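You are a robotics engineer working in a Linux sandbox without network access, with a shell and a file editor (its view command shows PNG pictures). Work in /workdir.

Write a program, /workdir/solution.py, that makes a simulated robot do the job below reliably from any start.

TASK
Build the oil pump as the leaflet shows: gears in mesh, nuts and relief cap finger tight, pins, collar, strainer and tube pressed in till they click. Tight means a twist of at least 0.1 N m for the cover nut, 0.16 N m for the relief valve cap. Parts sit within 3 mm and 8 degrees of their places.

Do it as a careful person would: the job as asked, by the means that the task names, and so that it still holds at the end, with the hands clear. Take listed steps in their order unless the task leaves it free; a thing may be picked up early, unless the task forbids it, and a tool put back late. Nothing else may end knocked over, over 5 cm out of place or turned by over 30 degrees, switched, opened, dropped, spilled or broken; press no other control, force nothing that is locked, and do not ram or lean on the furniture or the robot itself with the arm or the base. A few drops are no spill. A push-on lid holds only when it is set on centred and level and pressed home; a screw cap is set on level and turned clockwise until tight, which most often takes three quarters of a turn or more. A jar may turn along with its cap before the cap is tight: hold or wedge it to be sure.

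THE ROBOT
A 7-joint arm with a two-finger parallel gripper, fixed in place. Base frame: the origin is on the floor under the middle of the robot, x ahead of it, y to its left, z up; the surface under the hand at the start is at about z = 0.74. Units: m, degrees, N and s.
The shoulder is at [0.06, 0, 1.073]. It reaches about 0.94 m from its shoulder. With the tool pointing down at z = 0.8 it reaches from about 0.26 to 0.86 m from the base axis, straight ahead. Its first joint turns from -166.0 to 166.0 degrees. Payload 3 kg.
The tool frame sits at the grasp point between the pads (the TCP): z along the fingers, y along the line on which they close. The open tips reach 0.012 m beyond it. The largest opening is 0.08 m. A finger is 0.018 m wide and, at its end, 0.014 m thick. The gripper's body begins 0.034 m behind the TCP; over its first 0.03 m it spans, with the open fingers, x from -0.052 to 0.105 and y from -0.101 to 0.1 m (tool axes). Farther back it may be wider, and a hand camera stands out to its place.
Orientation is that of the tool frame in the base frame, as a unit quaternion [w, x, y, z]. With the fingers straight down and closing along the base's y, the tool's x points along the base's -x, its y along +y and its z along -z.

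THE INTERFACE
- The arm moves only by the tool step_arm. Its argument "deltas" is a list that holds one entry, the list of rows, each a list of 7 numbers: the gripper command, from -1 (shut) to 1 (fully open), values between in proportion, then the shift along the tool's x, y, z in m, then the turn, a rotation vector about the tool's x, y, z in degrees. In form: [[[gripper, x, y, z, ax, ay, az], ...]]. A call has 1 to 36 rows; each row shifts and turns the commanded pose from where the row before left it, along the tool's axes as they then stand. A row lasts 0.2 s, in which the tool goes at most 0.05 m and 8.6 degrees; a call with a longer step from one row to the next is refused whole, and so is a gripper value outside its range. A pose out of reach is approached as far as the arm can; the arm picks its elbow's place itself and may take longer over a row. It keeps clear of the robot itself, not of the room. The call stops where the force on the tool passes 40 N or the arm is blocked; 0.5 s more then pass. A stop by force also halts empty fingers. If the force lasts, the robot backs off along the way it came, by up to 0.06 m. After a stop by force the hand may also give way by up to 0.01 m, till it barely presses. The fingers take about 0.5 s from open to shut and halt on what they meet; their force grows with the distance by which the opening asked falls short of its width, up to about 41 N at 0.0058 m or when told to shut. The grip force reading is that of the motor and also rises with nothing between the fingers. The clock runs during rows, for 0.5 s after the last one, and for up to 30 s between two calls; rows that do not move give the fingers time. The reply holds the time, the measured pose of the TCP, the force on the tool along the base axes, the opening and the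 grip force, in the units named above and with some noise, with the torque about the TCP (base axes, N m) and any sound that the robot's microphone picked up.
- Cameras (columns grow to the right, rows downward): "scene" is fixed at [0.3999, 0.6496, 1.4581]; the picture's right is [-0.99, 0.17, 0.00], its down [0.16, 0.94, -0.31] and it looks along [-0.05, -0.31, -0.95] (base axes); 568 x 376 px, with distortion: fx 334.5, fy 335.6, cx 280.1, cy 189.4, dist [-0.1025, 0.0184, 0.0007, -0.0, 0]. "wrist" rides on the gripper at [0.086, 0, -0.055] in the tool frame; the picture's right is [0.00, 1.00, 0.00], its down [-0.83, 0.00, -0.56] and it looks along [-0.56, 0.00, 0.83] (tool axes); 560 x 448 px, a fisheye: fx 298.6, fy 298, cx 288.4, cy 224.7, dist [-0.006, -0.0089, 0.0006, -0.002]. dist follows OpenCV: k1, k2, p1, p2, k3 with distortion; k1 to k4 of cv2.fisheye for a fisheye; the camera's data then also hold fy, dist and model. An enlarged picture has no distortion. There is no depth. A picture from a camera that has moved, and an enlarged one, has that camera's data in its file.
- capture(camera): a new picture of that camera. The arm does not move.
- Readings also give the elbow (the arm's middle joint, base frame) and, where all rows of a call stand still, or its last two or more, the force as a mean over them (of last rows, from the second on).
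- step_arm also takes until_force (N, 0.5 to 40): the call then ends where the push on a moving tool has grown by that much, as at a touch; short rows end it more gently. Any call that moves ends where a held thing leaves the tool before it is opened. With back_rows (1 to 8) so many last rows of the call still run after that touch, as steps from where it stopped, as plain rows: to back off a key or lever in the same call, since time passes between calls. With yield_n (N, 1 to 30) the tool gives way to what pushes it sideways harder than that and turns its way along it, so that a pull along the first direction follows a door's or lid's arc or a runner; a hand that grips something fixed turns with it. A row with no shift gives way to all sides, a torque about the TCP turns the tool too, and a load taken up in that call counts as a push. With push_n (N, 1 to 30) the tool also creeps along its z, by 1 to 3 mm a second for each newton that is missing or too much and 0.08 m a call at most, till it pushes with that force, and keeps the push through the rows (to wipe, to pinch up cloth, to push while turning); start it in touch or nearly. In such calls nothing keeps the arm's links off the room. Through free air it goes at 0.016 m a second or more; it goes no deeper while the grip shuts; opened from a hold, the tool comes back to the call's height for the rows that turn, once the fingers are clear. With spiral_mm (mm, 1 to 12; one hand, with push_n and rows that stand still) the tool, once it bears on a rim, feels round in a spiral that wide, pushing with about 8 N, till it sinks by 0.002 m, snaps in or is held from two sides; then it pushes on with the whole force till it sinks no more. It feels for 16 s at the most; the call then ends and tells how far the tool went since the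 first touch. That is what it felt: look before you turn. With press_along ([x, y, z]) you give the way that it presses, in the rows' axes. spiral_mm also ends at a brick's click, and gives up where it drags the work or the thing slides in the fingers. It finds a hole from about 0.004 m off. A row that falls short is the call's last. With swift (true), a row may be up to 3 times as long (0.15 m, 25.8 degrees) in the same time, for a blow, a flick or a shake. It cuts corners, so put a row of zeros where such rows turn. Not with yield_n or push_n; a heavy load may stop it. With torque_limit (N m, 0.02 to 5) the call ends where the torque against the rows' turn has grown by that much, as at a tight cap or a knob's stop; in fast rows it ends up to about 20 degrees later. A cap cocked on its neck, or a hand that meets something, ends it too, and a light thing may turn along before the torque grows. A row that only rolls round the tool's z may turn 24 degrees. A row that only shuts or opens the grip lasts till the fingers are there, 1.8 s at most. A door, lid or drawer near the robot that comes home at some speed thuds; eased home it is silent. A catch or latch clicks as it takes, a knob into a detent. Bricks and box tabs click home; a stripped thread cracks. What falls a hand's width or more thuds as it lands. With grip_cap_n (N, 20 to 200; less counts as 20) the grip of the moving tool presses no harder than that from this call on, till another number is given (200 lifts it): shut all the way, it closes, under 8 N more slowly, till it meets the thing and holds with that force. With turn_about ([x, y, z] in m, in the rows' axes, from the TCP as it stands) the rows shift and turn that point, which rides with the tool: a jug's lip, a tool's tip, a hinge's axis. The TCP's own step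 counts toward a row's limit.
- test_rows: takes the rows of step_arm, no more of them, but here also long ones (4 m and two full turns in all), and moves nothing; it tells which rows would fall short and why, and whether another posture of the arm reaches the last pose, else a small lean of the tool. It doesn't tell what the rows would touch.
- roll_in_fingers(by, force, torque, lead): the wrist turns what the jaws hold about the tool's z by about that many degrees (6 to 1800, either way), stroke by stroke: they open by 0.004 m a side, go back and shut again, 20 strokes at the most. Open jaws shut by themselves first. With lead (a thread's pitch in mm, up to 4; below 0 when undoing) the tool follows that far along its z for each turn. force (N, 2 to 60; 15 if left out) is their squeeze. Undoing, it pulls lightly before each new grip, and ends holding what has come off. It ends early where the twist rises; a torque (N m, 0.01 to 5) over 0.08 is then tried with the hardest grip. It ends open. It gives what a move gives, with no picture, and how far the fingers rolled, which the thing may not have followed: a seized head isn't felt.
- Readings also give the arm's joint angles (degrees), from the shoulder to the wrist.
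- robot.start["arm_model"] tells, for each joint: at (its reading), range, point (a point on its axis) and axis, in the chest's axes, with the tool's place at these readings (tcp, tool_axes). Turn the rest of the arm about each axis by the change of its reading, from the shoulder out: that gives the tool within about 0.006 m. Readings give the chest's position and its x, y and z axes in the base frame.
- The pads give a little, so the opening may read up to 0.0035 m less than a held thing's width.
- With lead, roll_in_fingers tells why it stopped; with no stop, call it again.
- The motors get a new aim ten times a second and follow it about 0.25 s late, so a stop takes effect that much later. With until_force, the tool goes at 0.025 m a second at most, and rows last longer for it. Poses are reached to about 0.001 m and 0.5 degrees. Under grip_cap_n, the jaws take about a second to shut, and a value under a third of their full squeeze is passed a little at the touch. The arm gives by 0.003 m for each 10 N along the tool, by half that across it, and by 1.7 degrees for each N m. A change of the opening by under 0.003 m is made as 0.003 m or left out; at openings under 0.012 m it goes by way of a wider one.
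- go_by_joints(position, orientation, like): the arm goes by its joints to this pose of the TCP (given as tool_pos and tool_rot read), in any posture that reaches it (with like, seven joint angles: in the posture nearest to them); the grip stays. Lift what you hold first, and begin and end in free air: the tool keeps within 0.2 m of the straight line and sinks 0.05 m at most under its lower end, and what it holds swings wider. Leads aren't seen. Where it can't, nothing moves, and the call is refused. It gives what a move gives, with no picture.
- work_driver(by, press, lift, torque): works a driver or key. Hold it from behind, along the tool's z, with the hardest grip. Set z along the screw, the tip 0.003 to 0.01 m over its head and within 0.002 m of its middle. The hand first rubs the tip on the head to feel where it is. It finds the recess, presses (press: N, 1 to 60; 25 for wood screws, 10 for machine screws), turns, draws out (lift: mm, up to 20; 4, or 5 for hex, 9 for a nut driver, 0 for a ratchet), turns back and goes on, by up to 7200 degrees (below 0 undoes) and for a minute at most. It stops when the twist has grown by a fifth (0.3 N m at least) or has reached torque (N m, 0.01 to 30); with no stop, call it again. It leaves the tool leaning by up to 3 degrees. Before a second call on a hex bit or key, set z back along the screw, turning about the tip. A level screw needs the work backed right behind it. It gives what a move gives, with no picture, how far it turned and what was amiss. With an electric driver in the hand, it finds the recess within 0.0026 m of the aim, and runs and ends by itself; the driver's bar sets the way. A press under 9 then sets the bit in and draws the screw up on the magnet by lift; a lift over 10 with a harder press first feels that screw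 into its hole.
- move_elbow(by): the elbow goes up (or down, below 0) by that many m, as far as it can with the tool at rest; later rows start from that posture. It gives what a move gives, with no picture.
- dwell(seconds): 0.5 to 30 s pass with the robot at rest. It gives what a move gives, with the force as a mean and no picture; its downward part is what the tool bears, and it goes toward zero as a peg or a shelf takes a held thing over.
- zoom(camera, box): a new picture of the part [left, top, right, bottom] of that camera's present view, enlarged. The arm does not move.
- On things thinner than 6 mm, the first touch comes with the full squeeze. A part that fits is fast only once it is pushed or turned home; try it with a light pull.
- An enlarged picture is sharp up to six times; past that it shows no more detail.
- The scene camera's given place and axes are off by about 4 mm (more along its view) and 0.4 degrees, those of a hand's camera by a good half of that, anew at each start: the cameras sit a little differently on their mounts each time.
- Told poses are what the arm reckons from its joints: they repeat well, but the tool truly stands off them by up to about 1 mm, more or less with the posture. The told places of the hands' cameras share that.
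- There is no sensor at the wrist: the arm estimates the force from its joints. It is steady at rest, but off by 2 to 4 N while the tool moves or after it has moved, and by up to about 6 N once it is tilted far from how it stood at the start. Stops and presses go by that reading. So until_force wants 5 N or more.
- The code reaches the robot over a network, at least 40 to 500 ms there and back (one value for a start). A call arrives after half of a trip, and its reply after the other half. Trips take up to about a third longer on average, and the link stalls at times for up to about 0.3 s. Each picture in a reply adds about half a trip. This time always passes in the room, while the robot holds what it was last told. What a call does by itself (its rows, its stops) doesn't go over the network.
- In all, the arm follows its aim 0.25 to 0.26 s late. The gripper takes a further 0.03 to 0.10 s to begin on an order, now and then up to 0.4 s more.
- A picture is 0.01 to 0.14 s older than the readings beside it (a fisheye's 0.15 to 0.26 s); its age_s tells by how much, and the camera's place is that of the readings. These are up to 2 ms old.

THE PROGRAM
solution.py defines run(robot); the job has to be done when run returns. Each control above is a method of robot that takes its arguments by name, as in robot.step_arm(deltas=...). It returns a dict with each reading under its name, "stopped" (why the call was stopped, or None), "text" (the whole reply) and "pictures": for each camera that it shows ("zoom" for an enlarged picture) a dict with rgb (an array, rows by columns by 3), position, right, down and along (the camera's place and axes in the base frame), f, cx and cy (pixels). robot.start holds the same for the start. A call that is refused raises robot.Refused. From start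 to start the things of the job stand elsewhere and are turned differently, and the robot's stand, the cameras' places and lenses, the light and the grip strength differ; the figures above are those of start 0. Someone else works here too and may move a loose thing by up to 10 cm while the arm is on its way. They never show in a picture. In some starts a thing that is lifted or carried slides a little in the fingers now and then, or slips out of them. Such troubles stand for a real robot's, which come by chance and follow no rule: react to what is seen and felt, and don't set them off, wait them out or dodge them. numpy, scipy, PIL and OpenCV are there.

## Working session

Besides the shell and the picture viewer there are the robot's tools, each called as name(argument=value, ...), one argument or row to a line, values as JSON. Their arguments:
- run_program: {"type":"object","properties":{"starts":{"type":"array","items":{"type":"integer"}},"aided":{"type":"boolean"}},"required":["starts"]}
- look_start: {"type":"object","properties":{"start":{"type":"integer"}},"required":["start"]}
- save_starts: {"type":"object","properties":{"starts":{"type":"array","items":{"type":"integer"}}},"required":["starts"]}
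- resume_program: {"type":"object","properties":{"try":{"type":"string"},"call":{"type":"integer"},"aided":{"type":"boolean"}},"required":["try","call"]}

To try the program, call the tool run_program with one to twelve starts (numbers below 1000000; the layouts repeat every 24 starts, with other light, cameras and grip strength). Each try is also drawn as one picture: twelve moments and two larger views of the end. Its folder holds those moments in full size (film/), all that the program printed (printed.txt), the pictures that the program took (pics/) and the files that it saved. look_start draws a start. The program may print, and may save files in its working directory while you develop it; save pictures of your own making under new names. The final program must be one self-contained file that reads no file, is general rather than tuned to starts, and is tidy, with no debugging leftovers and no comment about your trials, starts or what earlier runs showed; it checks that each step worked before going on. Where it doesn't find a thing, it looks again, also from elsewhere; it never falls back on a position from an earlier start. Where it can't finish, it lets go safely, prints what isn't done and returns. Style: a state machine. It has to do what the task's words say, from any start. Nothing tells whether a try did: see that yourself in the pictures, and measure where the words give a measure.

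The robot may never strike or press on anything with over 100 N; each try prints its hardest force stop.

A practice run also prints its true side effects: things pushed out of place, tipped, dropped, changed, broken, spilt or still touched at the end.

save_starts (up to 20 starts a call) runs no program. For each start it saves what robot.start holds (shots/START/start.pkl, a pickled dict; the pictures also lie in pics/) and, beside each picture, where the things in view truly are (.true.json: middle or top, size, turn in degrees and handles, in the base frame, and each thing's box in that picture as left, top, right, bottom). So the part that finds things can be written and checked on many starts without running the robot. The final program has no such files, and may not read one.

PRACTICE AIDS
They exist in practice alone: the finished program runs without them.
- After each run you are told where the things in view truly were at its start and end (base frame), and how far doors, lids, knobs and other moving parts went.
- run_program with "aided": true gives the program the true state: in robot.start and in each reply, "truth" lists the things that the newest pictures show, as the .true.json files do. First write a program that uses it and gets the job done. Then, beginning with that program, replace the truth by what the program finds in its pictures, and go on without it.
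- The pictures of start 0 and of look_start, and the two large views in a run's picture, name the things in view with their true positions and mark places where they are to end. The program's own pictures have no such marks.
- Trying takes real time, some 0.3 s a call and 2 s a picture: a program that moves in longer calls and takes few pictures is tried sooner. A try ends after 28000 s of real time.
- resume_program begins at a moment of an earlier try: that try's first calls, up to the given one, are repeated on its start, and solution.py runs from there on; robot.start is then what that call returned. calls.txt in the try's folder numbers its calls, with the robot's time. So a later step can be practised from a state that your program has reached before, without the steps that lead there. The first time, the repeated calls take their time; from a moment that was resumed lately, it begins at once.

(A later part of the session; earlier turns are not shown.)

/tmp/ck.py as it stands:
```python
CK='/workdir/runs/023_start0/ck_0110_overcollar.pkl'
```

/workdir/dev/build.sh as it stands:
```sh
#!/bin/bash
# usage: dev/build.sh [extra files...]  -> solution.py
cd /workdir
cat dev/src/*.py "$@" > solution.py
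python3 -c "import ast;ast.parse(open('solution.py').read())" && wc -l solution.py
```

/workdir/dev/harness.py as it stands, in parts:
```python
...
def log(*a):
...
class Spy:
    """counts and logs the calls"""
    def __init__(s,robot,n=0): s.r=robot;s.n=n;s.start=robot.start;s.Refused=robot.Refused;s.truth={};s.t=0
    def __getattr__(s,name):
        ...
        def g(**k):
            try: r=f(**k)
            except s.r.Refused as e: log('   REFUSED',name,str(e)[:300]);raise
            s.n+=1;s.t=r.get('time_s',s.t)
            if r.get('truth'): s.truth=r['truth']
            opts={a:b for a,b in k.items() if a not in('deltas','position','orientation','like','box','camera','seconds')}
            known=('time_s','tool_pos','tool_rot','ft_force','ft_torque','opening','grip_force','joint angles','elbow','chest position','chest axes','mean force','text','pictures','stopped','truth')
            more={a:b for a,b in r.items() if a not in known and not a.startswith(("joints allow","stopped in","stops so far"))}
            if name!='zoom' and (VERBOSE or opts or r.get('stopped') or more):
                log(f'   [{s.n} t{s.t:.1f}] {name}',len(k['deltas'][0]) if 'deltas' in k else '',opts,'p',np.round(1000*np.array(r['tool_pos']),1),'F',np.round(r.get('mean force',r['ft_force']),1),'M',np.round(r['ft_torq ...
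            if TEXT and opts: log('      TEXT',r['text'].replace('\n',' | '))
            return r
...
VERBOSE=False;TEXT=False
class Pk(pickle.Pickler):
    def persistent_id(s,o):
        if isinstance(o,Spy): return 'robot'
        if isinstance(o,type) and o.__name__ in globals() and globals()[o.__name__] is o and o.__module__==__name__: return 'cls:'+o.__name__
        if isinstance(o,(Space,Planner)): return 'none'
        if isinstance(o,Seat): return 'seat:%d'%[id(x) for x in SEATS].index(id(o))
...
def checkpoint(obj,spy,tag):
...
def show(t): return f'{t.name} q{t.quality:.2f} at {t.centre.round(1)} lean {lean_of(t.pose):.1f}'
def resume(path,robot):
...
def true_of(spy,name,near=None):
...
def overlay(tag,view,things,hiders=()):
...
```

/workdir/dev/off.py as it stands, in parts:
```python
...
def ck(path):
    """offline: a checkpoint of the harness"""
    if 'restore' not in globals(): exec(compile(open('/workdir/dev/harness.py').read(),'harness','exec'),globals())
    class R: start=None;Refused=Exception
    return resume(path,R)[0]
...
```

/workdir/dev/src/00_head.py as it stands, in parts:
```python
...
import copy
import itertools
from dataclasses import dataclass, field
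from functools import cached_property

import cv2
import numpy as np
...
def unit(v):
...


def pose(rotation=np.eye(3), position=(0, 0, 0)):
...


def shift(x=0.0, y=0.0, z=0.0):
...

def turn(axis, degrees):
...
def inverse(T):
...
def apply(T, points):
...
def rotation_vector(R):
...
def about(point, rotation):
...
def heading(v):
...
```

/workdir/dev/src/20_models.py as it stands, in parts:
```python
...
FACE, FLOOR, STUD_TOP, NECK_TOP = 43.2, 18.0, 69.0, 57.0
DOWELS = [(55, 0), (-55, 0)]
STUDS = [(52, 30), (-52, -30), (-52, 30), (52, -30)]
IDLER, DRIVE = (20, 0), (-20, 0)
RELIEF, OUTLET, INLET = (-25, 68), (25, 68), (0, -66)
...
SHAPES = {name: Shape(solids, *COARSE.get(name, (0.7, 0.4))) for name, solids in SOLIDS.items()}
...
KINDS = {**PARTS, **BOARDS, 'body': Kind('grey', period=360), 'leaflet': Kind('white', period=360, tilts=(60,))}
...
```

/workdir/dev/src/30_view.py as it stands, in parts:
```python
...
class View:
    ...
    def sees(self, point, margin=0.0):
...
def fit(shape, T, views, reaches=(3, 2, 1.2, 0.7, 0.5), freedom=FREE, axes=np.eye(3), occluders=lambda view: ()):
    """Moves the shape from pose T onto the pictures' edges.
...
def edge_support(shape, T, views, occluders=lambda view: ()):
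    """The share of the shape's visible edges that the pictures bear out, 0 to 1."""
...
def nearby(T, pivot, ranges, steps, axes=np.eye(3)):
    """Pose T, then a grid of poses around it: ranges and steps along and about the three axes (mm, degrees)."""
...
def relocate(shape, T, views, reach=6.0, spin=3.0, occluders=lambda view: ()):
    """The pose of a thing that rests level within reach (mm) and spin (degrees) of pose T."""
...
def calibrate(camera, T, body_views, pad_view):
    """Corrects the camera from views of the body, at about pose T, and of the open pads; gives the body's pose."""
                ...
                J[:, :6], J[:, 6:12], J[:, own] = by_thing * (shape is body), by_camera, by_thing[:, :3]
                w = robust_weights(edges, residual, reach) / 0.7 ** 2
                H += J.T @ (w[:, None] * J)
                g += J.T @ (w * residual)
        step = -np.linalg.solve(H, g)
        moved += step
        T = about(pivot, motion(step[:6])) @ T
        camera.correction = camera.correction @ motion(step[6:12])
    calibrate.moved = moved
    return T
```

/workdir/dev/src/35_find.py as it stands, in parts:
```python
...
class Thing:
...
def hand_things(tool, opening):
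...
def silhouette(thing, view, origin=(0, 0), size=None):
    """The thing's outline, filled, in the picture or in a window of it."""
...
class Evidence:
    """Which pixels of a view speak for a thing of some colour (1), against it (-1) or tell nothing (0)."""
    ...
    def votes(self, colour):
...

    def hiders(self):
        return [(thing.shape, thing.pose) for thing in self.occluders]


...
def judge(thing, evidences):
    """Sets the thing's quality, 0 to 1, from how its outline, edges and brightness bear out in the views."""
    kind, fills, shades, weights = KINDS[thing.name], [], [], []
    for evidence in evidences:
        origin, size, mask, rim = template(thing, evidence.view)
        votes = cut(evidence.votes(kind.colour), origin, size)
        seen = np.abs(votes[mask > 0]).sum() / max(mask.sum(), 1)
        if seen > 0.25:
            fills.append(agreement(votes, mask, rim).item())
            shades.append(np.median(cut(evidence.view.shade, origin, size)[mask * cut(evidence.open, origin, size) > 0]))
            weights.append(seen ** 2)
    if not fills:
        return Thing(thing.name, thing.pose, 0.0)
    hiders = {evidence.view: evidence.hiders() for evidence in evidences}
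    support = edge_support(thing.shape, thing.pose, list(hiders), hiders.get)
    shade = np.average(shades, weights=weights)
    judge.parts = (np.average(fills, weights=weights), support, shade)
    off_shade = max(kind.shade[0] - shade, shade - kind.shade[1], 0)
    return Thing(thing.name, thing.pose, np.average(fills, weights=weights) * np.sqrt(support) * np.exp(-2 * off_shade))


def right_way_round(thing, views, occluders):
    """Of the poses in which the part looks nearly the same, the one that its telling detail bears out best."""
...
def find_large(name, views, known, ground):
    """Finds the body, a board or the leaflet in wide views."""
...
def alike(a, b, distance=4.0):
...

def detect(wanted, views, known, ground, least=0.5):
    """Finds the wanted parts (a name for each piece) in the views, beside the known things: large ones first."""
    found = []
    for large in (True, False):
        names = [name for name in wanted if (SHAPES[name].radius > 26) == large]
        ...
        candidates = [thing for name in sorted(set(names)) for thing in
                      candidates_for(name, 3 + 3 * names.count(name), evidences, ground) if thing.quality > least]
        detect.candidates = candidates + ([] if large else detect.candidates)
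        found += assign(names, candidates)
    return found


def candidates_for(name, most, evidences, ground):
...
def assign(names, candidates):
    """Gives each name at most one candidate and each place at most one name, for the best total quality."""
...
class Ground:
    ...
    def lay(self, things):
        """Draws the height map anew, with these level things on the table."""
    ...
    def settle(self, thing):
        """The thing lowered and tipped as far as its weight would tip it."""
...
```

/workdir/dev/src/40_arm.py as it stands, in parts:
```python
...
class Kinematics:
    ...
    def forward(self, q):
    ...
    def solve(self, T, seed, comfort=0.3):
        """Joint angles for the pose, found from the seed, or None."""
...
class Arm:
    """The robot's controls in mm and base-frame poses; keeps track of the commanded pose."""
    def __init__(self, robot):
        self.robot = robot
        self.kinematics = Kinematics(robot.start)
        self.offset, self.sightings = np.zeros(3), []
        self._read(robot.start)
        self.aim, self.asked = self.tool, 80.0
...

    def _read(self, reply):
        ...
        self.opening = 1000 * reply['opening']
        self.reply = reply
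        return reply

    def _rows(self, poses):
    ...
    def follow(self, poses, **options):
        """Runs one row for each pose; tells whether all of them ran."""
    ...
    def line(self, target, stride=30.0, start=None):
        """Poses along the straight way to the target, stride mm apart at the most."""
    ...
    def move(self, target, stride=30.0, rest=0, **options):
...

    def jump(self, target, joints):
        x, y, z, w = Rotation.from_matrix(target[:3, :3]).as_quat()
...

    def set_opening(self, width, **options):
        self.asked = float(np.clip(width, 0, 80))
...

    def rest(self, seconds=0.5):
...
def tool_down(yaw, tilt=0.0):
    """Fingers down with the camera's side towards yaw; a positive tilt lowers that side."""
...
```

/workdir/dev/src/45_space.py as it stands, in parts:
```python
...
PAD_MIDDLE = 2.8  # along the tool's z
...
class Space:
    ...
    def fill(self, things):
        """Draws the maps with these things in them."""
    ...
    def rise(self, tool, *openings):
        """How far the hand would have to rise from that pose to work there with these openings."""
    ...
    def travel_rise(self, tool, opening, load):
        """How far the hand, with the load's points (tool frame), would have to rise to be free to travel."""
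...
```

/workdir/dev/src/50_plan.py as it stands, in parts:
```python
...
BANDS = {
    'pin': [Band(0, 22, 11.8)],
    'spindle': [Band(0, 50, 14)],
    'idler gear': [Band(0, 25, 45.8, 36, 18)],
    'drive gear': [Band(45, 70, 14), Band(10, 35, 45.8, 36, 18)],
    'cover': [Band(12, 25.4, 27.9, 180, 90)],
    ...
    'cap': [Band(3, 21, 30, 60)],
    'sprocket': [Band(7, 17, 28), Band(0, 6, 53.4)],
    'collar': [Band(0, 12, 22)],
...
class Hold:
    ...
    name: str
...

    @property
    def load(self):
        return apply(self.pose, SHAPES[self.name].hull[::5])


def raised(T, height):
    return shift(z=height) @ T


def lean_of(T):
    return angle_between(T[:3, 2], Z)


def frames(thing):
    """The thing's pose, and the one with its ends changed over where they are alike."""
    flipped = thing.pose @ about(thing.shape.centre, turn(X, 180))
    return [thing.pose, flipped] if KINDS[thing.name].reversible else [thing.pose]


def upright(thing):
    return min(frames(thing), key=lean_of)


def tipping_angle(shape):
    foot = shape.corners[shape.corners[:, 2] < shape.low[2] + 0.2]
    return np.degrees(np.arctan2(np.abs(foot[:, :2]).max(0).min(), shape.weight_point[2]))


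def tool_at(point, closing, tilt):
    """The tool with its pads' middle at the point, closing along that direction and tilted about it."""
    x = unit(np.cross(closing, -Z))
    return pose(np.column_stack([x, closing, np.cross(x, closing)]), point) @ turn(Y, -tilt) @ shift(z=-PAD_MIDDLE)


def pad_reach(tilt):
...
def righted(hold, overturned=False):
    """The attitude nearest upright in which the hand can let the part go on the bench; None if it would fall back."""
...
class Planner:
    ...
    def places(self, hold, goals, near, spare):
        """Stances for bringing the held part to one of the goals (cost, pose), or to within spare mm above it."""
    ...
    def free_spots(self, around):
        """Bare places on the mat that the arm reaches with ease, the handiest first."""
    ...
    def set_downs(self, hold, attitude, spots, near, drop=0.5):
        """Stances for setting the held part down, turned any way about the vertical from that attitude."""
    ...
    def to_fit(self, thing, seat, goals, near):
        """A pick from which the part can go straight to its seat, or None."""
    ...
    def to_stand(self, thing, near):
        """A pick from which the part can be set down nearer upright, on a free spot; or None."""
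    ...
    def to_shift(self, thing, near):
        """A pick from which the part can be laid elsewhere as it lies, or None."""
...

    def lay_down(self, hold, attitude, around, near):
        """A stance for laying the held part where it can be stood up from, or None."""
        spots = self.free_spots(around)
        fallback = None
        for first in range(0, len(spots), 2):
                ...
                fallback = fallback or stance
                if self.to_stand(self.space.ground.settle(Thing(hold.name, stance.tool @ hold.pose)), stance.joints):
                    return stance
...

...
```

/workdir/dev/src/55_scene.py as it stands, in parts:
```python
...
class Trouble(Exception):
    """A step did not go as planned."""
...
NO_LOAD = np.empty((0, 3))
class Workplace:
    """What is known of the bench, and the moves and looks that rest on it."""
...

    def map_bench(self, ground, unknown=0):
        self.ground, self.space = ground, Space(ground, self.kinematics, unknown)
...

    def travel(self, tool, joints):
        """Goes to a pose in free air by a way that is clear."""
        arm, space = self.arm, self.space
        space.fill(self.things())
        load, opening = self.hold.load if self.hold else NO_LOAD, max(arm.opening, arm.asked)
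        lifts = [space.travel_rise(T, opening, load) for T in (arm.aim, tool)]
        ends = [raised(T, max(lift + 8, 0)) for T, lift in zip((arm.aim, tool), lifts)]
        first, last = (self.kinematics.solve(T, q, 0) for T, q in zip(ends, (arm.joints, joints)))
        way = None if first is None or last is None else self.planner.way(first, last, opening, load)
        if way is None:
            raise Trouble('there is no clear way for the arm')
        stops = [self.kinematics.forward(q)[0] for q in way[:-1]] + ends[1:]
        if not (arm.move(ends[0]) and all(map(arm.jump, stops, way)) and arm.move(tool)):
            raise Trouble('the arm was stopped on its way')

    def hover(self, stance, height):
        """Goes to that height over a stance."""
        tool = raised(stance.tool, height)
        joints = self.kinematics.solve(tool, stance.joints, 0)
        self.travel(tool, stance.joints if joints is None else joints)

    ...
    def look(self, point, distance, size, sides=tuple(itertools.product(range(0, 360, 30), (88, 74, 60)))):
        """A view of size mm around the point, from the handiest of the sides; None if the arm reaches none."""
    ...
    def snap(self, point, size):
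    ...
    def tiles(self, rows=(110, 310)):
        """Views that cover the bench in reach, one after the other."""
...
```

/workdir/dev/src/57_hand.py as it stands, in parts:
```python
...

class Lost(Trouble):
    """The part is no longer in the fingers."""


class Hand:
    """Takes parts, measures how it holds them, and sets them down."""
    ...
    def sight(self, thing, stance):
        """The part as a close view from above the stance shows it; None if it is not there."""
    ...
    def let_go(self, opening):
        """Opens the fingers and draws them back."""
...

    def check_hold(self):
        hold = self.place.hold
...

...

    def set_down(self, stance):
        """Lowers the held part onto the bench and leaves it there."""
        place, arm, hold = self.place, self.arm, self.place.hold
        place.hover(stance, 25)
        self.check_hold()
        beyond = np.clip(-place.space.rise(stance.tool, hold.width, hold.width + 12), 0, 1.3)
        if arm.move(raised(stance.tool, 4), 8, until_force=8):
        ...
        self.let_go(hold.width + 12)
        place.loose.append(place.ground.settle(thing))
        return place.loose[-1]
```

```bash
cd /workdir
cat > dev/src/25_seats.py <<'E'


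@dataclass
class Thread:
    pitch: float
    torque: float   # in N m, with a margin over what counts as tight
    grip: float     # height of the TCP over the part's foot while it is turned


@dataclass
class Seat:
    """A step of the leaflet: the part, and where and how it goes in. Heights are its origin's in the body's frame."""
    name: str
    at: tuple
    home: float
    entry: float    # where it first meets its hole or its stud
    held_to: float  # how far down it has to be brought, at the least, before the hand may let go
    bite: float     # how much of it the pads take
    clicks: bool = False
    thread: Thread = None
    hidden: bool = False

    @property
    def spare(self):
        return self.held_to - self.home


SEATS = [
    *[Seat('pin', at, 34, FACE, 38, 10, clicks=True) for at in DOWELS],
    Seat('spindle', IDLER, 6, FLOOR, 10, 12, clicks=True),
    Seat('idler gear', IDLER, FLOOR, 56, 34, 9),
    Seat('drive gear', DRIVE, 7.7, 33, 10, 21),
    Seat('cover', (0, 0), 43.8, 98, 45, 11),
    *[Seat('nut', at, 53.8, STUD_TOP, 60.5, 9, thread=Thread(1.25, 0.15, 15)) for at in STUDS],
    Seat('plunger', RELIEF, 14, NECK_TOP, 50, 10, hidden=True),
    Seat('spring', RELIEF, 36, NECK_TOP, 48, 11),
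    Seat('cap', RELIEF, 47.5, 66, 53.3, 14, thread=Thread(1.5, 0.25, 21)),
    Seat('sprocket', DRIVE, 71.2, 98, 74, 9.5),
    Seat('collar', DRIVE, 88, 98, 90, 9, clicks=True),
    Seat('tube', OUTLET, 28, FACE, 31, 18, clicks=True),
    Seat('strainer', INLET, 28, FACE, 31, 14, clicks=True),
]
E
python3 - <<'E'
p='dev/src/40_arm.py';s=open(p).read()
s=s.replace("""        self.offset, self.sightings = np.zeros(3), []
""","""        self.offset, self.sightings, self.clicks = np.zeros(3), [], 0
""")
s=s.replace("""        self.reply = reply
        return reply
""","""        self.clicks += any(sound in str(reply.get('heard')) for sound in ('snap', 'click'))
        return reply
""")
old=s[s.index("    def jump(self"):s.index("    def set_opening")]
new='''    def jump(self, target, joints, splits=2):
        """Goes by the joints; a move that is refused is made in halves, and at last along a straight line."""
        x, y, z, w = Rotation.from_matrix(target[:3, :3]).as_quat()
        position = (target[:3, 3] - self.offset) / 1000
        try:
            reply = self._read(self.robot.go_by_joints(position=position.tolist(), like=np.array(joints).tolist(),
                                                       orientation=np.array([w, x, y, z]).tolist()))
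        except self.robot.Refused:
            if not splits:
                return self.move(target)
            middle = (self.joints + joints) / 2
            return (self.jump(self.kinematics.forward(middle)[0], middle, splits - 1)
                    and self.jump(target, joints, splits - 1))
        self.aim = self.tool if reply['stopped'] else target
        return not reply['stopped']

    def feel_for_hole(self, force):
        """Feels round on a rim till the held part sinks, and pushes it on with the force."""
        down = self.aim[:3, :3].T @ -Z
        if self.follow([self.aim] * 8, push_n=force, spiral_mm=3, press_along=down.tolist()):
            self.jump(self.tool, self.joints)

    def roll(self, degrees, thread):
        """Turns what is between the fingers clockwise; gives how far they rolled and whether the twist stopped them."""
        reply = self._read(self.robot.roll_in_fingers(by=float(degrees), force=18, torque=thread.torque,
                                                      lead=thread.pitch))
        self.aim, self.asked = self.tool, self.opening
        return reply.get('fingers rolled', 0), 'twist' in (reply['stopped'] or '')

'''
s=s.replace(old,new)
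open(p,'w').write(s)

p='dev/src/55_scene.py';s=open(p).read()
s=s.replace("""    def map_bench(self""","""    def held(self, view):
        return [Thing(self.hold.name, view.tool @ self.hold.pose)] if self.hold else []

    def hiders(self, view, but=None):
        \"\"\"What may be in the way of a look at the pump, as (shape, pose).\"\"\"
        things = self.pump + self.held(view) + hand_things(view.tool, view.opening)
        return [(thing.shape, thing.pose) for thing in things if thing.name != but]

    def map_bench(self""")
old=s[s.index("    def travel(self"):s.index("    def hover(self")]
new='''    def travel(self, tool, joints):
        """Goes to a pose in free air by a way that is clear."""
        arm, space = self.arm, self.space
        space.fill(self.things())
        aside, turned = np.hypot(*(tool - arm.aim)[:2, 3]), np.linalg.norm(rotation_vector(tool @ inverse(arm.aim)))
        if aside > 10 or turned > 10:
            load, opening = self.hold.load if self.hold else NO_LOAD, max(arm.opening, arm.asked)
            ends = [raised(T, max(space.travel_rise(T, opening, load) + 8, 0)) for T in (arm.aim, tool)]
            first, last = (self.kinematics.solve(T, q, 0) for T, q in zip(ends, (arm.joints, joints)))
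            way = None if first is None or last is None else self.planner.way(first, last, opening, load)
            if way is None:
                raise Trouble('there is no clear way for the arm')
            stops = [self.kinematics.forward(q)[0] for q in way[:-1]] + ends[1:]
            if not (arm.move(ends[0]) and all(map(arm.jump, stops, way))):
                raise Trouble('the arm was stopped on its way')
        if not arm.move(tool):
            raise Trouble('the arm was stopped on its way')

'''
s=s.replace(old,new)
s+='''
    def follow_body(self):
        """Measures the body's place anew from where the hand is; tells whether it was still about there."""
        view = self.snap(self.body.centre, 200)
        hiders = self.hiders(view, but='body')
        T = relocate(self.body.shape, self.body.pose, [view], 4, 1.5, lambda _: hiders)
        if edge_support(self.body.shape, T, [view], lambda _: hiders) > 0.55:
            self.body.pose = T
            return True
        return False

    def find_body_again(self):
        view = self.look(self.body.centre, 440, 420)
        body = view and find_large('body', [view], self.furniture + self.held(view), self.ground)
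        if not body:
            raise Trouble('the pump body is not to be seen')
        poses = [relocate(body.shape, T, [view], 10, 5) for T in (self.body.pose, body.pose)]
        self.body = Thing('body', max(poses, key=lambda T: edge_support(body.shape, T, [view])))
        self.ground.lay(self.ground.boards + [self.body])

    def looks_round(self, point, distance, size, count):
        """Views of a point from that many sides."""
        first = heading(self.arm.tool[:3, 0])
        for yaw in first + np.arange(count) * (360 / count if count > 2 else 100):
            sides = itertools.product(yaw + np.array([0, 25, -25]), (80, 68))
            yield from filter(None, [self.look(point, distance, size, sides)])

    def sweeps(self, last_seen):
        """Sets of views in which to look for a lost part: near its last place first, then all over the bench."""
        if last_seen is not None:
            yield list(self.looks_round(np.r_[last_seen[:2], self.ground.table], 380, 340, 2))
        yield list(self.tiles((50, 210, 370)))
        yield list(self.looks_round(self.body.centre, 330, 330, 4))

    def missing(self, needed):
        return list((Counter(needed) - Counter(thing.name for thing in self.loose)).elements())

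    def take_stock(self, views, needed, ruled_out):
        """Forgets the parts whose places the views show bare, and finds those of the needed ones that are missing."""
        for evidence in (Evidence(view, self.furniture + self.pump, self.ground) for view in views):
            self.loose = [thing for thing in self.loose if not evidence.denies(thing)]
        self.loose += detect(self.missing(needed), views, self.things(), self.ground, ruled_out)
'''
open(p,'w').write(s)

p='dev/src/35_find.py';s=open(p).read()
s=s.replace("""    def hiders(self):
""","""    def denies(self, thing):
        \"\"\"Whether the view shows plainly that the thing is not there.\"\"\"
        if not self.view.sees(thing.centre, thing.shape.radius):
            return False
        return self.votes(KINDS[thing.name].colour)[silhouette(thing, self.view) > 0].mean() < -0.6

    def hiders(self):
""")
s=s.replace("def detect(wanted, views, known, ground, least=0.5):","def detect(wanted, views, known, ground, ruled_out=()):")
s=s.replace("""                      candidates_for(name, 3 + 3 * names.count(name), evidences, ground) if thing.quality > least]
        detect.candidates = candidates + ([] if large else detect.candidates)
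        found += assign(names, candidates)""","""                      candidates_for(name, 3 + 3 * names.count(name), evidences, ground) if thing.quality > 0.5]
        found += assign(names, [thing for thing in candidates
                                if sum(other.name == thing.name and alike(thing, other) for other in ruled_out) < 2])""")
s=s.replace("    judge.parts = (np.average(fills, weights=weights), support, shade)\n","")
open(p,'w').write(s)
p='dev/src/30_view.py';s=open(p).read()
s=s.replace("    calibrate.moved = moved\n","")
open(p,'w').write(s)
p='dev/src/00_head.py';s=open(p).read()
s=s.replace("import itertools\nfrom dataclasses import dataclass, field\n","import itertools\nfrom collections import Counter\nfrom dataclasses import dataclass, field\nfrom enum import Enum\n")
open(p,'w').write(s)

p='dev/src/57_hand.py';s=open(p).read()
s=s.replace('''class Lost(Trouble):
    """The part is no longer in the fingers."""


''','')
old=s[s.index("    def check_hold(self"):s.index("    def set_down(self")]
new='''    @property
    def lost_hold(self):
        return self.place.hold is not None and self.arm.opening < self.place.hold.width - 7

    def check_hold(self):
        if self.lost_hold:
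            raise Trouble(f'the {self.place.hold.name} slipped out of the fingers')

    def inspect(self):
        """Measures how the part sits in the fingers."""
        hold, shape = self.place.hold, SHAPES[self.place.hold.name]
        view = self.place.snap(apply(self.arm.tool @ hold.pose, shape.centre), 2.2 * shape.radius + 25)
        self.check_hold()
        hiders = [(thing.shape, thing.pose) for thing in hand_things(view.tool, view.opening)]
        before, axes, pivot = view.tool @ hold.pose, view.tool[:3, :3], apply(view.tool, [0, 0, PAD_MIDDLE])
        freedom = (2, 1, 2, 0.3, 0.3, 3) if hold.name == 'spring' else (2, 1, 2, 2, 8, 3)
        found = []
        for slide, swivel, handicap in ((2, 0 if hold.name == 'spring' else 6, 0), (8, 24, 0.08)):
            poses = nearby(before, pivot, (slide, 0, slide, 0, swivel, 0), (0.7, 1, 0.7, 1, 2, 1), axes)
            T = poses[search(shape, poses, [view], 0.3, lambda _: hiders).argmax()]
            T = fit(shape, T, [view], (1.2, 0.8, 0.5, 0.4), freedom, axes, lambda _: hiders)
            found.append((edge_support(shape, T, [view], lambda _: hiders) - handicap, T))
        support, T = max(found, key=lambda pair: pair[0])
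        if hold.name == 'sprocket':
            T = right_way_round(Thing(hold.name, T), [view], lambda _: hiders).pose

        # One picture tells distance poorly, so a small change along the line of sight is mostly left out.
        was, now = apply(before, shape.centre), apply(T, shape.centre)
        ray = unit(now - view.eye)
        doubt = 1 / (1 + (np.linalg.norm(now - was) / 1.6) ** 4)
        hold.pose = inverse(view.tool) @ shift(*-doubt * np.dot(now - was, ray) * ray) @ T
        return support

'''
s=s.replace(old,new)
s=s.replace("""        place.hover(stance, 25)
        self.check_hold()
        beyond""","""        place.hover(stance, 15)
        self.check_hold()
        beyond""")
s=s.replace("""        place.loose.append(place.ground.settle(thing))
        return place.loose[-1]
""","""        place.loose.append(place.ground.settle(thing) if lean_of(upright(thing)) < 45 else place.ground.lower(thing))
""")
open(p,'w').write(s)
E
cat > dev/src/58_fit.py <<'E'


# ---------------------------------------------------------------- fitting parts

FINGERTIPS = 12.0   # how far they reach beyond the TCP
FIRM = 33.0         # a push that takes any press fit home


class Fitter:
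    """Brings the held part onto its seat, makes it fast, and measures where it sits."""

    def __init__(self, place):
        self.place, self.arm = place, place.arm

    def fitted(self, name):
        return next(part for part in self.place.fitted if part.name == name)

    def goals(self, seat):
        """The poses in which the part may end, as (cost, pose)."""
        if seat.name == 'drive gear':
            yaws = 18 - heading(self.fitted('idler gear').pose[:3, 0]) + np.arange(0, 360, 36)
        elif seat.name == 'sprocket':
            yaws = heading(self.fitted('drive gear').pose[:3, 0]) + np.arange(0, 360, 90)
        else:
            yaws = [0] if seat.name == 'cover' else range(0, 360, 15)
        return [(0, self.place.body.pose @ shift(*seat.at, seat.home) @ turn(Z, yaw)) for yaw in yaws]

    def hover(self, seat, gap):
        """Holds the part that far over its seat's entry; tells whether it can be fitted as it is held."""
        place = self.place
        place.space.fill(place.things())
        for stance in place.planner.places(place.hold, self.goals(seat), self.arm.joints, seat.spare)[:1]:
            place.hover(stance, seat.entry + gap - self.height(stance.tool))
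            return True
        return False

    def height(self, tool=None):
        """The held part's height in the body's frame."""
        tool = self.arm.tool if tool is None else tool
        return (inverse(self.place.body.pose) @ tool @ self.place.hold.pose)[2, 3]

    def find_square(self):
        """Measures how the square of the drive shaft is turned."""
        place, shaft, square = self.place, self.fitted('drive gear'), SHAPES['square']
        T = place.body.pose @ shaft.pose
        view = place.snap(apply(T, square.centre), 50)
        hiders = place.hiders(view, but='drive gear')
        poses = nearby(T, T[:3, 3], (1, 1, 0, 0, 0, 45), (0.5, 0.5, 1, 1, 1, 2))
        T = poses[search(square, poses, [view], 0.3, lambda _: hiders).argmax()]
        T = fit(square, T, [view], (1, 0.6, 0.4), (1, 1, 1, 0.01, 0.01, 10), occluders=lambda _: hiders)
        shaft.pose = pose((inverse(place.body.pose) @ T)[:3, :3], shaft.pose[:3, 3])

    def insert(self, seat):
        """Lowers the held part as far as the fingers can follow it; gives its height then."""
        place, arm, hold = self.place, self.arm, self.place.hold
        now = arm.tool @ hold.pose
        goal = min((T for _, T in self.goals(seat)), key=lambda T: np.linalg.norm(rotation_vector(T @ inverse(now))))
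        home = goal @ inverse(hold.pose)
        lowest = np.clip(place.space.rise(home, hold.width + 6), -1.5, seat.spare)
        if seat.thread:
            lowest = seat.spare - 2

        def lower():
            arm.move(raised(arm.aim, min(self.height(home) + lowest - self.height(arm.aim), 0)), 2, until_force=6)

        if not arm.move(raised(home, seat.entry + 4 - seat.home), 8, rest=1, until_force=8):
            raise Trouble(f'the {seat.name} met something over its seat')
        lower()
        for remedy in (lambda: arm.feel_for_hole(20 if seat.clicks else 8), self.wiggle):
            if self.height() > seat.held_to + 1.5:
                remedy()
                lower()
        arm.move(arm.tool)
        if self.height() > seat.held_to + 1.5:
            arm.move(raised(arm.aim, seat.entry + 12 - self.height()), 4)
            raise Trouble(f'the {seat.name} does not go onto its seat')
        return self.height()

    def wiggle(self):
        """Twists the held part to and fro under a light push."""
        axis, pushed = (self.arm.tool @ self.place.hold.pose)[:3, 3], raised(self.arm.tool, -2)
        angles = 10 * np.sin(np.radians(np.arange(0, 361, 20)))
        self.arm.follow([about(axis, turn(Z, angle)) @ pushed for angle in angles])

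    def over(self, seat, height):
        """The tool straight down on the seat's axis, turned as it is now."""
        attitude = tool_down(heading(self.arm.aim[:3, 0]))
        return pose(attitude[:3, :3], apply(self.place.body.pose, [*seat.at, height]))

    def press(self, seat, height):
        """Presses on the part with the shut fingertips, harder and harder, till it clicks."""
        arm, clicks = self.arm, self.arm.clicks
        touch = self.over(seat, height + SHAPES[seat.name].high[2] + FINGERTIPS)
        arm.move(raised(touch, 15))
        arm.set_opening(0)
        arm.move(raised(touch, 6), rest=2)
        idle = arm.force[2]
        arm.move(raised(touch, -3), 2, until_force=6)
        for _ in range(16):
            lack = FIRM - (arm.force[2] - max(min(idle, 2), -2))
            if arm.clicks > clicks or lack < 1 or not arm.move(raised(arm.aim, -np.clip(lack / 4, 0.8, 3)), rest=1):
                break
        arm.move(raised(touch, 4), 8)
        arm.move(raised(touch, 25))
        arm.set_opening(50)

    def screw(self, seat, height):
        """Turns the nut or cap down from that height; tells whether it came up tight."""
        arm, thread = self.arm, seat.thread
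        arm.set_opening(1.16 * BANDS[seat.name][0].width + 6)
        grip = self.over(seat, height + thread.grip)
        arm.move(raised(grip, max(arm.aim[2, 3] - grip[2, 3], 0)))
        if not arm.move(grip, 4, until_force=8):
            raise Trouble(f'the fingers met something beside the {seat.name}')
        left, tight = 360 * (height - seat.home) / thread.pitch + 540, False
        for _ in range(8):
            rolled, resisted = arm.roll(np.clip(left, 90, 1800), thread)
            left, tight = left - rolled, resisted and rolled < 25
            if tight or left < 6 and not resisted:
                break
        arm.move(raised(arm.aim, 40), 12)
        return tight

    def measure(self, seat, view):
        """The part on its seat's axis, in the body's frame, with how well the view bears it out as its quality."""
        place, shape, period = self.place, SHAPES[seat.name], KINDS[seat.name].period % 360
        hiders, found = place.hiders(view), []
        for height in np.arange(seat.held_to - 4 if seat.hidden else seat.home, seat.entry + 4, 7):
            T = place.body.pose @ shift(*seat.at, height)
            poses = nearby(T, T[:3, 3], (0, 0, 4, 0, 0, period / 2), (1, 1, 0.7, 1, 1, 30 / shape.radius))
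            T = poses[search(shape, poses, [view], 0.4, lambda _: hiders).argmax()]
            T = fit(shape, T, [view], (1.2, 0.8, 0.5), (0.2, 0.2, 3, 0.01, 0.01, 10), occluders=lambda _: hiders)
            found.append(Thing(seat.name, inverse(place.body.pose) @ T, edge_support(shape, T, [view], lambda _: hiders)))
        return max(found, key=lambda part: part.quality)
E
cat > dev/src/60_job.py <<'E'


# ---------------------------------------------------------------- the job

State = Enum('State', 'SURVEY SEARCH CHOOSE APPROACH GRASP SET_DOWN ALIGN INSERT PRESS SCREW CHECK RECOVER FINISH END')
Purpose = Enum('Purpose', 'FIT STAND SHIFT')
PATIENCE = 24   # picks, searches and setbacks that one step may take


class Job:
    """The state machine. Each state is the method of its name, and gives the state that comes next."""

    def __init__(self, robot):
        self.arm = Arm(robot)
        self.place = Workplace(self.arm)
        self.hand, self.fitter = Hand(self.place), Fitter(self.place)
        self.surveyed = False
        self.part = self.purpose = self.pick = None     # the part in work, what for it is picked up, and how
        self.last_seen = None                           # where a part went missing
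        self.ruled_out = []                             # finds that a closer look did not bear out
        self.efforts = Counter()                        # what the present step has taken so far
        self.height = None                              # the part's height on its seat, once it is left there
        self.fast = False                               # whether it has clicked or come up tight

    def run(self):
        state = State.SURVEY
        while state is not State.END:
            state = self.advance(state)

    def advance(self, state):
        try:
            return getattr(self, state.name.lower())()
        except Exception as trouble:
            print(f'{state.name}: {trouble}')
            if state is State.FINISH:
                return State.END
            return State.RECOVER if self.spend('setbacks') else State.FINISH

    def spend(self, effort):
        """Counts an effort; tells whether the step is still worth going on with."""
        self.efforts[effort] += 1
        return sum(self.efforts.values()) <= PATIENCE

    @property
    def remaining(self):
        return SEATS[len(self.place.fitted):]

    @property
    def seat(self):
        return self.remaining[0]

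    @property
    def needed(self):
        return [seat.name for seat in self.remaining]

    def candidates(self):
        parts = [part for part in self.place.loose if part.name == self.seat.name]
        return sorted(parts, key=lambda part: np.linalg.norm(part.centre - self.place.body.centre))

    def plan(self, part, purpose, without=None):
        """A pick of the part for that purpose, or None."""
        place, near = self.place, self.arm.joints
        place.space.fill([thing for thing in place.things(but=part) if thing is not without])
        if purpose is Purpose.FIT:
            return place.planner.to_fit(part, self.seat, self.fitter.goals(self.seat), near)
        return (place.planner.to_stand if purpose is Purpose.STAND else place.planner.to_shift)(part, near)

    def hemmed_in(self):
        """Loose parts beside the pump that the hand will no longer get at when their turn comes."""
        place = self.place
        for part in place.loose:
            if part.name in self.needed and np.linalg.norm(part.centre - place.body.centre) < 160:
                before = self.remaining[:self.needed.index(part.name)]
                coming = [Thing(seat.name, place.body.pose @ shift(*seat.at, seat.home)) for seat in before]
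                place.space.fill(place.furniture + place.pump + coming)
                if coming and not place.planner.to_shift(part, self.arm.joints):
                    yield part

    def blockers(self):
        """Loose parts that keep the hand from the part that is due."""
        for part in self.candidates():
            others = sorted(self.place.loose, key=lambda other: np.linalg.norm(other.centre - part.centre))[1:5]
            yield from (other for other in others if self.plan(part, Purpose.SHIFT, without=other))

    def options(self):
        """What to pick up next and what for, the best first."""
        if not self.efforts:
            yield from ((part, Purpose.SHIFT) for part in self.hemmed_in())
        for purpose in Purpose:
            yield from ((part, purpose) for part in self.candidates())
        yield from ((part, Purpose.SHIFT) for part in self.blockers())

    def survey(self):
        self.place.survey()
        self.surveyed = True
        return State.SEARCH if self.place.missing(self.needed) else State.CHOOSE

    def search(self):
        place = self.place
        if not self.spend('searches') or self.efforts['searches'] > 6:
            return State.FINISH
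        self.arm.set_opening(80)
        for views in place.sweeps(self.last_seen):
            place.take_stock(views, self.needed, self.ruled_out)
            if not place.missing(self.needed):
                break
        self.last_seen = None
        return State.CHOOSE if self.candidates() else State.SURVEY if self.spend('searches') else State.FINISH

    def choose(self):
        if not self.remaining:
            return State.FINISH
        if not self.candidates():
            return State.SEARCH
        for self.part, self.purpose in self.options():
            self.pick = self.plan(self.part, self.purpose)
            if self.pick:
                return State.APPROACH if self.spend('picks') else State.FINISH
        for part in self.candidates():
            self.place.loose.remove(part)
            self.last_seen = part.centre
        return State.SEARCH

    def approach(self):
        for _ in range(2):
            seen = self.hand.sight(self.part, self.pick)
            if seen is None:
                self.place.loose.remove(self.part)
                self.ruled_out.append(self.part)
                self.last_seen = self.part.centre
                return State.SEARCH
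            self.part.pose = seen.pose
            self.pick = self.plan(self.part, self.purpose)
            if self.pick is None:
                return State.CHOOSE
            if np.abs(self.pick.joints - self.arm.joints).max() < 40:
                break
        return State.GRASP

    def grasp(self):
        self.hand.grasp(self.part, self.pick)
        self.hand.inspect()
        return State.ALIGN if self.purpose is Purpose.FIT else State.SET_DOWN

    def set_down(self):
        self.hand.put_away(self.part.centre, self.purpose is Purpose.STAND, lean_of(upright(self.part)) > 135)
        return State.CHOOSE

    def align(self):
        if self.fitter.hover(self.seat, 85):
            if not self.place.follow_body():
                self.hand.check_hold()
                self.place.find_body_again()
                raise Trouble('the pump body was not where it had been')
            if self.seat.name == 'sprocket':
                self.fitter.find_square()
            if self.fitter.hover(self.seat, 14):
                self.hand.inspect()
                if self.fitter.hover(self.seat, 14):
                    return State.INSERT
        self.purpose = Purpose.STAND
        return State.SET_DOWN

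    def insert(self):
        seat, clicks, width = self.seat, self.arm.clicks, self.place.hold.width
        height = self.fitter.insert(seat)
        self.hand.check_hold()
        self.height, self.fast = height, seat.clicks and self.arm.clicks > clicks or not (seat.clicks or seat.thread)
        if seat.thread:
            self.place.hold = None
            return State.SCREW
        self.hand.let_go(width + 9)
        return State.CHECK if self.fast else State.PRESS

    def press(self):
        clicks = self.arm.clicks
        self.fitter.press(self.seat, self.height)
        self.fast = self.arm.clicks > clicks or self.efforts['presses'] >= 2
        return State.CHECK if self.spend('presses') else State.FINISH

    def screw(self):
        self.fast = self.fitter.screw(self.seat, self.height)
        return State.CHECK if self.spend('turns') else State.FINISH

    def check(self):
        place, seat = self.place, self.seat
        home = Thing(seat.name, place.body.pose @ shift(*seat.at, seat.home))
        size = 2.2 * home.shape.radius + 40
        part = self.fitter.measure(seat, place.snap(home.centre, size))
        if part.quality < 0.6 and not seat.hidden:
            views = place.looks_round(home.centre, 190 + home.shape.radius, size, 2)
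            part = max([part] + [self.fitter.measure(seat, view) for view in views], key=lambda part: part.quality)
        if part.quality < 0.6 and seat.hidden:
            part = Thing(seat.name, shift(*seat.at, seat.home))
        elif part.quality < 0.5:
            self.height, self.last_seen = None, home.centre
            return State.SEARCH
        self.height = part.pose[2, 3]
        if self.fast and self.height < seat.home + 2:
            place.fitted.append(Thing(seat.name, pose(part.pose[:3, :3], (*seat.at, seat.home))))
            self.height, self.efforts = None, Counter()
            return State.CHOOSE
        if seat.clicks or seat.thread:
            return State.PRESS if seat.clicks else State.SCREW
        self.part, self.purpose, self.height = Thing(seat.name, place.body.pose @ part.pose), Purpose.FIT, None
        self.pick = self.plan(self.part, self.purpose)
        if self.pick is None or not self.spend('picks'):
            return State.FINISH
        place.loose.append(self.part)
        place.hover(self.pick, 60)
        return State.GRASP

    def recover(self):
        arm, place = self.arm, self.place
        arm.rest()
        if self.hand.lost_hold:
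            self.last_seen, place.hold = arm.tool[:3, 3], None
            arm.move(raised(arm.tool, 40))
            return State.SEARCH
        arm.move(raised(arm.tool, 40), 10)
        if not self.surveyed:
            return State.SURVEY
        if place.hold is None:
            return State.CHOOSE if self.height is None else State.CHECK
        if self.purpose is Purpose.FIT and self.efforts['setbacks'] % 3 == 0:
            self.purpose = Purpose.STAND
        return State.ALIGN if self.purpose is Purpose.FIT else State.SET_DOWN

    def finish(self):
        print('Not done: ' + ', '.join(self.needed) if self.remaining else 'The pump is built.')
        if self.place.hold and not self.hand.lost_hold:
            self.hand.put_away(self.arm.tool[:3, 3])
        self.arm.move(raised(self.arm.tool, 100), 15)
        self.arm.set_opening(80)
        return State.END


def run(robot):
    Job(robot).run()
E
python3 - <<'E'
p='/workdir/dev/src/57_hand.py';s=open(p).read()
s=s.replace("""    def set_down(self, stance):""",'''    def put_away(self, around, stand=False, overturned=False):
        """Sets the held part on a free spot near a point: as upright as may be, or else as it is held."""
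        place, planner, hold = self.place, self.place.planner, self.place.hold

        def best_stance(spots):
            attitude = righted(hold, overturned) if stand else None
            if attitude is not None:
                for stance in planner.set_downs(hold, attitude, spots, self.arm.joints, 10 if overturned else 0.5):
                    return stance
            return planner.lay_down(hold, self.arm.tool @ hold.pose, spots, self.arm.joints)

        place.space.fill(place.things())
        spots = planner.free_spots(np.r_[around[:2], place.ground.table])
        stance = best_stance(spots)
        if stance:
            place.hover(stance, 25)
            before = hold.pose
            self.inspect()
            if np.abs(apply(before, SHAPES[hold.name].hull) - apply(hold.pose, SHAPES[hold.name].hull)).max() > 1:
                stance = best_stance(sorted(spots, key=lambda spot: np.linalg.norm(spot - apply(stance.tool @ before, ORIGIN))))
        if not stance:
            raise Trouble(f'there is no room to set the {hold.name} down')
        self.set_down(stance)

    def set_down(self, stance):''')
s=s.replace("apply(stance.tool @ before, ORIGIN)","(stance.tool @ before)[:3, 3]")
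open(p,'w').write(s)
p='/workdir/dev/src/50_plan.py';s=open(p).read()
s=s.replace("def lay_down(self, hold, attitude, around, near):","def lay_down(self, hold, attitude, spots, near):").replace("""        spots = self.free_spots(around)
        fallback = None""","""        fallback = None""")
s=s.replace("self.to_stand(self.space.ground.settle(Thing(hold.name, stance.tool @ hold.pose)), stance.joints)","self.to_stand(self.space.ground.lower(Thing(hold.name, stance.tool @ hold.pose)), stance.joints)")
open(p,'w').write(s)
E
```

```text
(no output)
```

```bash
cd /workdir; python3 - <<'E'
p='/workdir/dev/src/60_job.py';s=open(p).read()
s=s.replace("""        self.last_seen = None
        return State.CHOOSE if self.candidates() else State.SURVEY if self.spend('searches') else State.FINISH
""","""        if not self.candidates():
            place.loose = detect(self.needed, list(place.tiles()), place.furniture + place.pump, place.ground,
                                 self.ruled_out)
        self.last_seen = None
        return State.CHOOSE if self.candidates() else State.FINISH
""")
open(p,'w').write(s)
p='/workdir/dev/harness.py';s=open(p).read()
s=s.replace("if isinstance(o,(Space,Planner)): return 'none'","if isinstance(o,(Space,Planner,View)): return 'none'")
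s=s.replace("log('   REFUSED',name,str(e)[:300]);raise","log('   REFUSED',name,str(e)[:300],k if name!='step_arm' else '','from',s.last);raise")
s=s.replace("s.truth={};s.t=0","s.truth={};s.t=0;s.last=None")
s=s.replace("s.n+=1;s.t=r.get('time_s',s.t)","s.n+=1;s.t=r.get('time_s',s.t);s.last=(r['tool_pos'],r['tool_rot'],r['joint angles']) if 'tool_pos' in r else s.last")
s=s.replace("if name!='zoom' and (VERBOSE or opts or r.get('stopped') or more):","if name!='zoom' and (VERBOSE or set(opts)-{'until_force'} or r.get('stopped') or more):")
s=s.replace("(r.get('stopped') or '')[:70]","(r.get('stopped') or '')[:90]")
open(p,'w').write(s)
E
cat > dev/joblog.py <<'E'

# ---- logging of the job
def _wrap_state(name):
    f=getattr(Job,name)
    def g(self):
        spy=self.arm.robot;t0=time.process_time()
        if name=='choose' and not self.efforts: checkpoint(self,spy,f's{len(self.place.fitted)}')
        try: r=f(self)
        except Trouble as e: log(f'[{spy.n} t{spy.t:.0f}] {name} TROUBLE',e);raise
        except Exception: log(f'[{spy.n} t{spy.t:.0f}] {name} CRASH',traceback.format_exc());raise
        extra=f'{show(self.part)} {self.purpose.name} joints {self.pick.joints.round()}' if r is State.APPROACH else ''
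        log(f'[{spy.n} t{spy.t:.0f}] step {len(self.place.fitted)} {name} -> {r.name} cpu {time.process_time()-t0:.1f}',extra)
        if name in('survey','search'):
            for t in self.place.loose: log('     ',show(t))
            log('      missing',self.place.missing(self.needed))
        return r
    setattr(Job,name,g)
for _s in State:
    if _s is not State.END: _wrap_state(_s.name.lower())
_measure=Fitter.measure
def measure(self,seat,view):
    r=_measure(self,seat,view);T=self.place.body.pose@r.pose
    log(' measure',seat.name,f'q {r.quality:.2f}',r.pose[:3,3],'home',seat.home,f'yaw {heading(r.pose[:3,0]):.1f}',true_of(self.arm.robot,seat.name,apply(T,r.shape.centre)));overlay('in',view,[Thing(seat.name,T)],self.place.hiders(view));return r
Fitter.measure=measure
_insert=Fitter.insert
def insert(self,seat):
    r=_insert(self,seat);log(' inserted',seat.name,f'to {r:.1f}','at',(inverse(self.place.body.pose)@self.arm.tool@self.place.hold.pose)[:2,3]-seat.at);return r
Fitter.insert=insert
_fb=Workplace.follow_body
def follow_body(self):
    B=self.body.pose;r=_fb(self);v=self.last_view;h=self.hiders(v,but='body')
    log(' body',r,self.body.pose[:3,3]-B[:3,3],f'{rotation_vector(self.body.pose@inverse(B))[2]:.2f} support {edge_support(self.body.shape,self.body.pose,[v],lambda _:h):.2f}');return r
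Workplace.follow_body=follow_body
_fs=Fitter.find_square
def find_square(self):
    _fs(self);p=self.fitted('drive gear');log(' square',heading(p.pose[:3,0]));overlay('square',self.place.last_view,[Thing('square',self.place.body.pose@p.pose)])
Fitter.find_square=find_square
def run(robot):
    t0=time.time()
    if 'CK' in globals():
        job,spy=resume(CK,robot);state=State.CHOOSE
    else:
        job=Job(Spy(robot));state=State.SURVEY
    while state is not State.END and len(job.place.fitted)<globals().get('STOP',99):
        state=job.advance(state)
    log('END fitted',len(job.place.fitted),'real',round(time.time()-t0),'cpu',round(time.process_time()))
E
dev/build.sh dev/harness.py dev/joblog.py
```

```text
2508 solution.py
```

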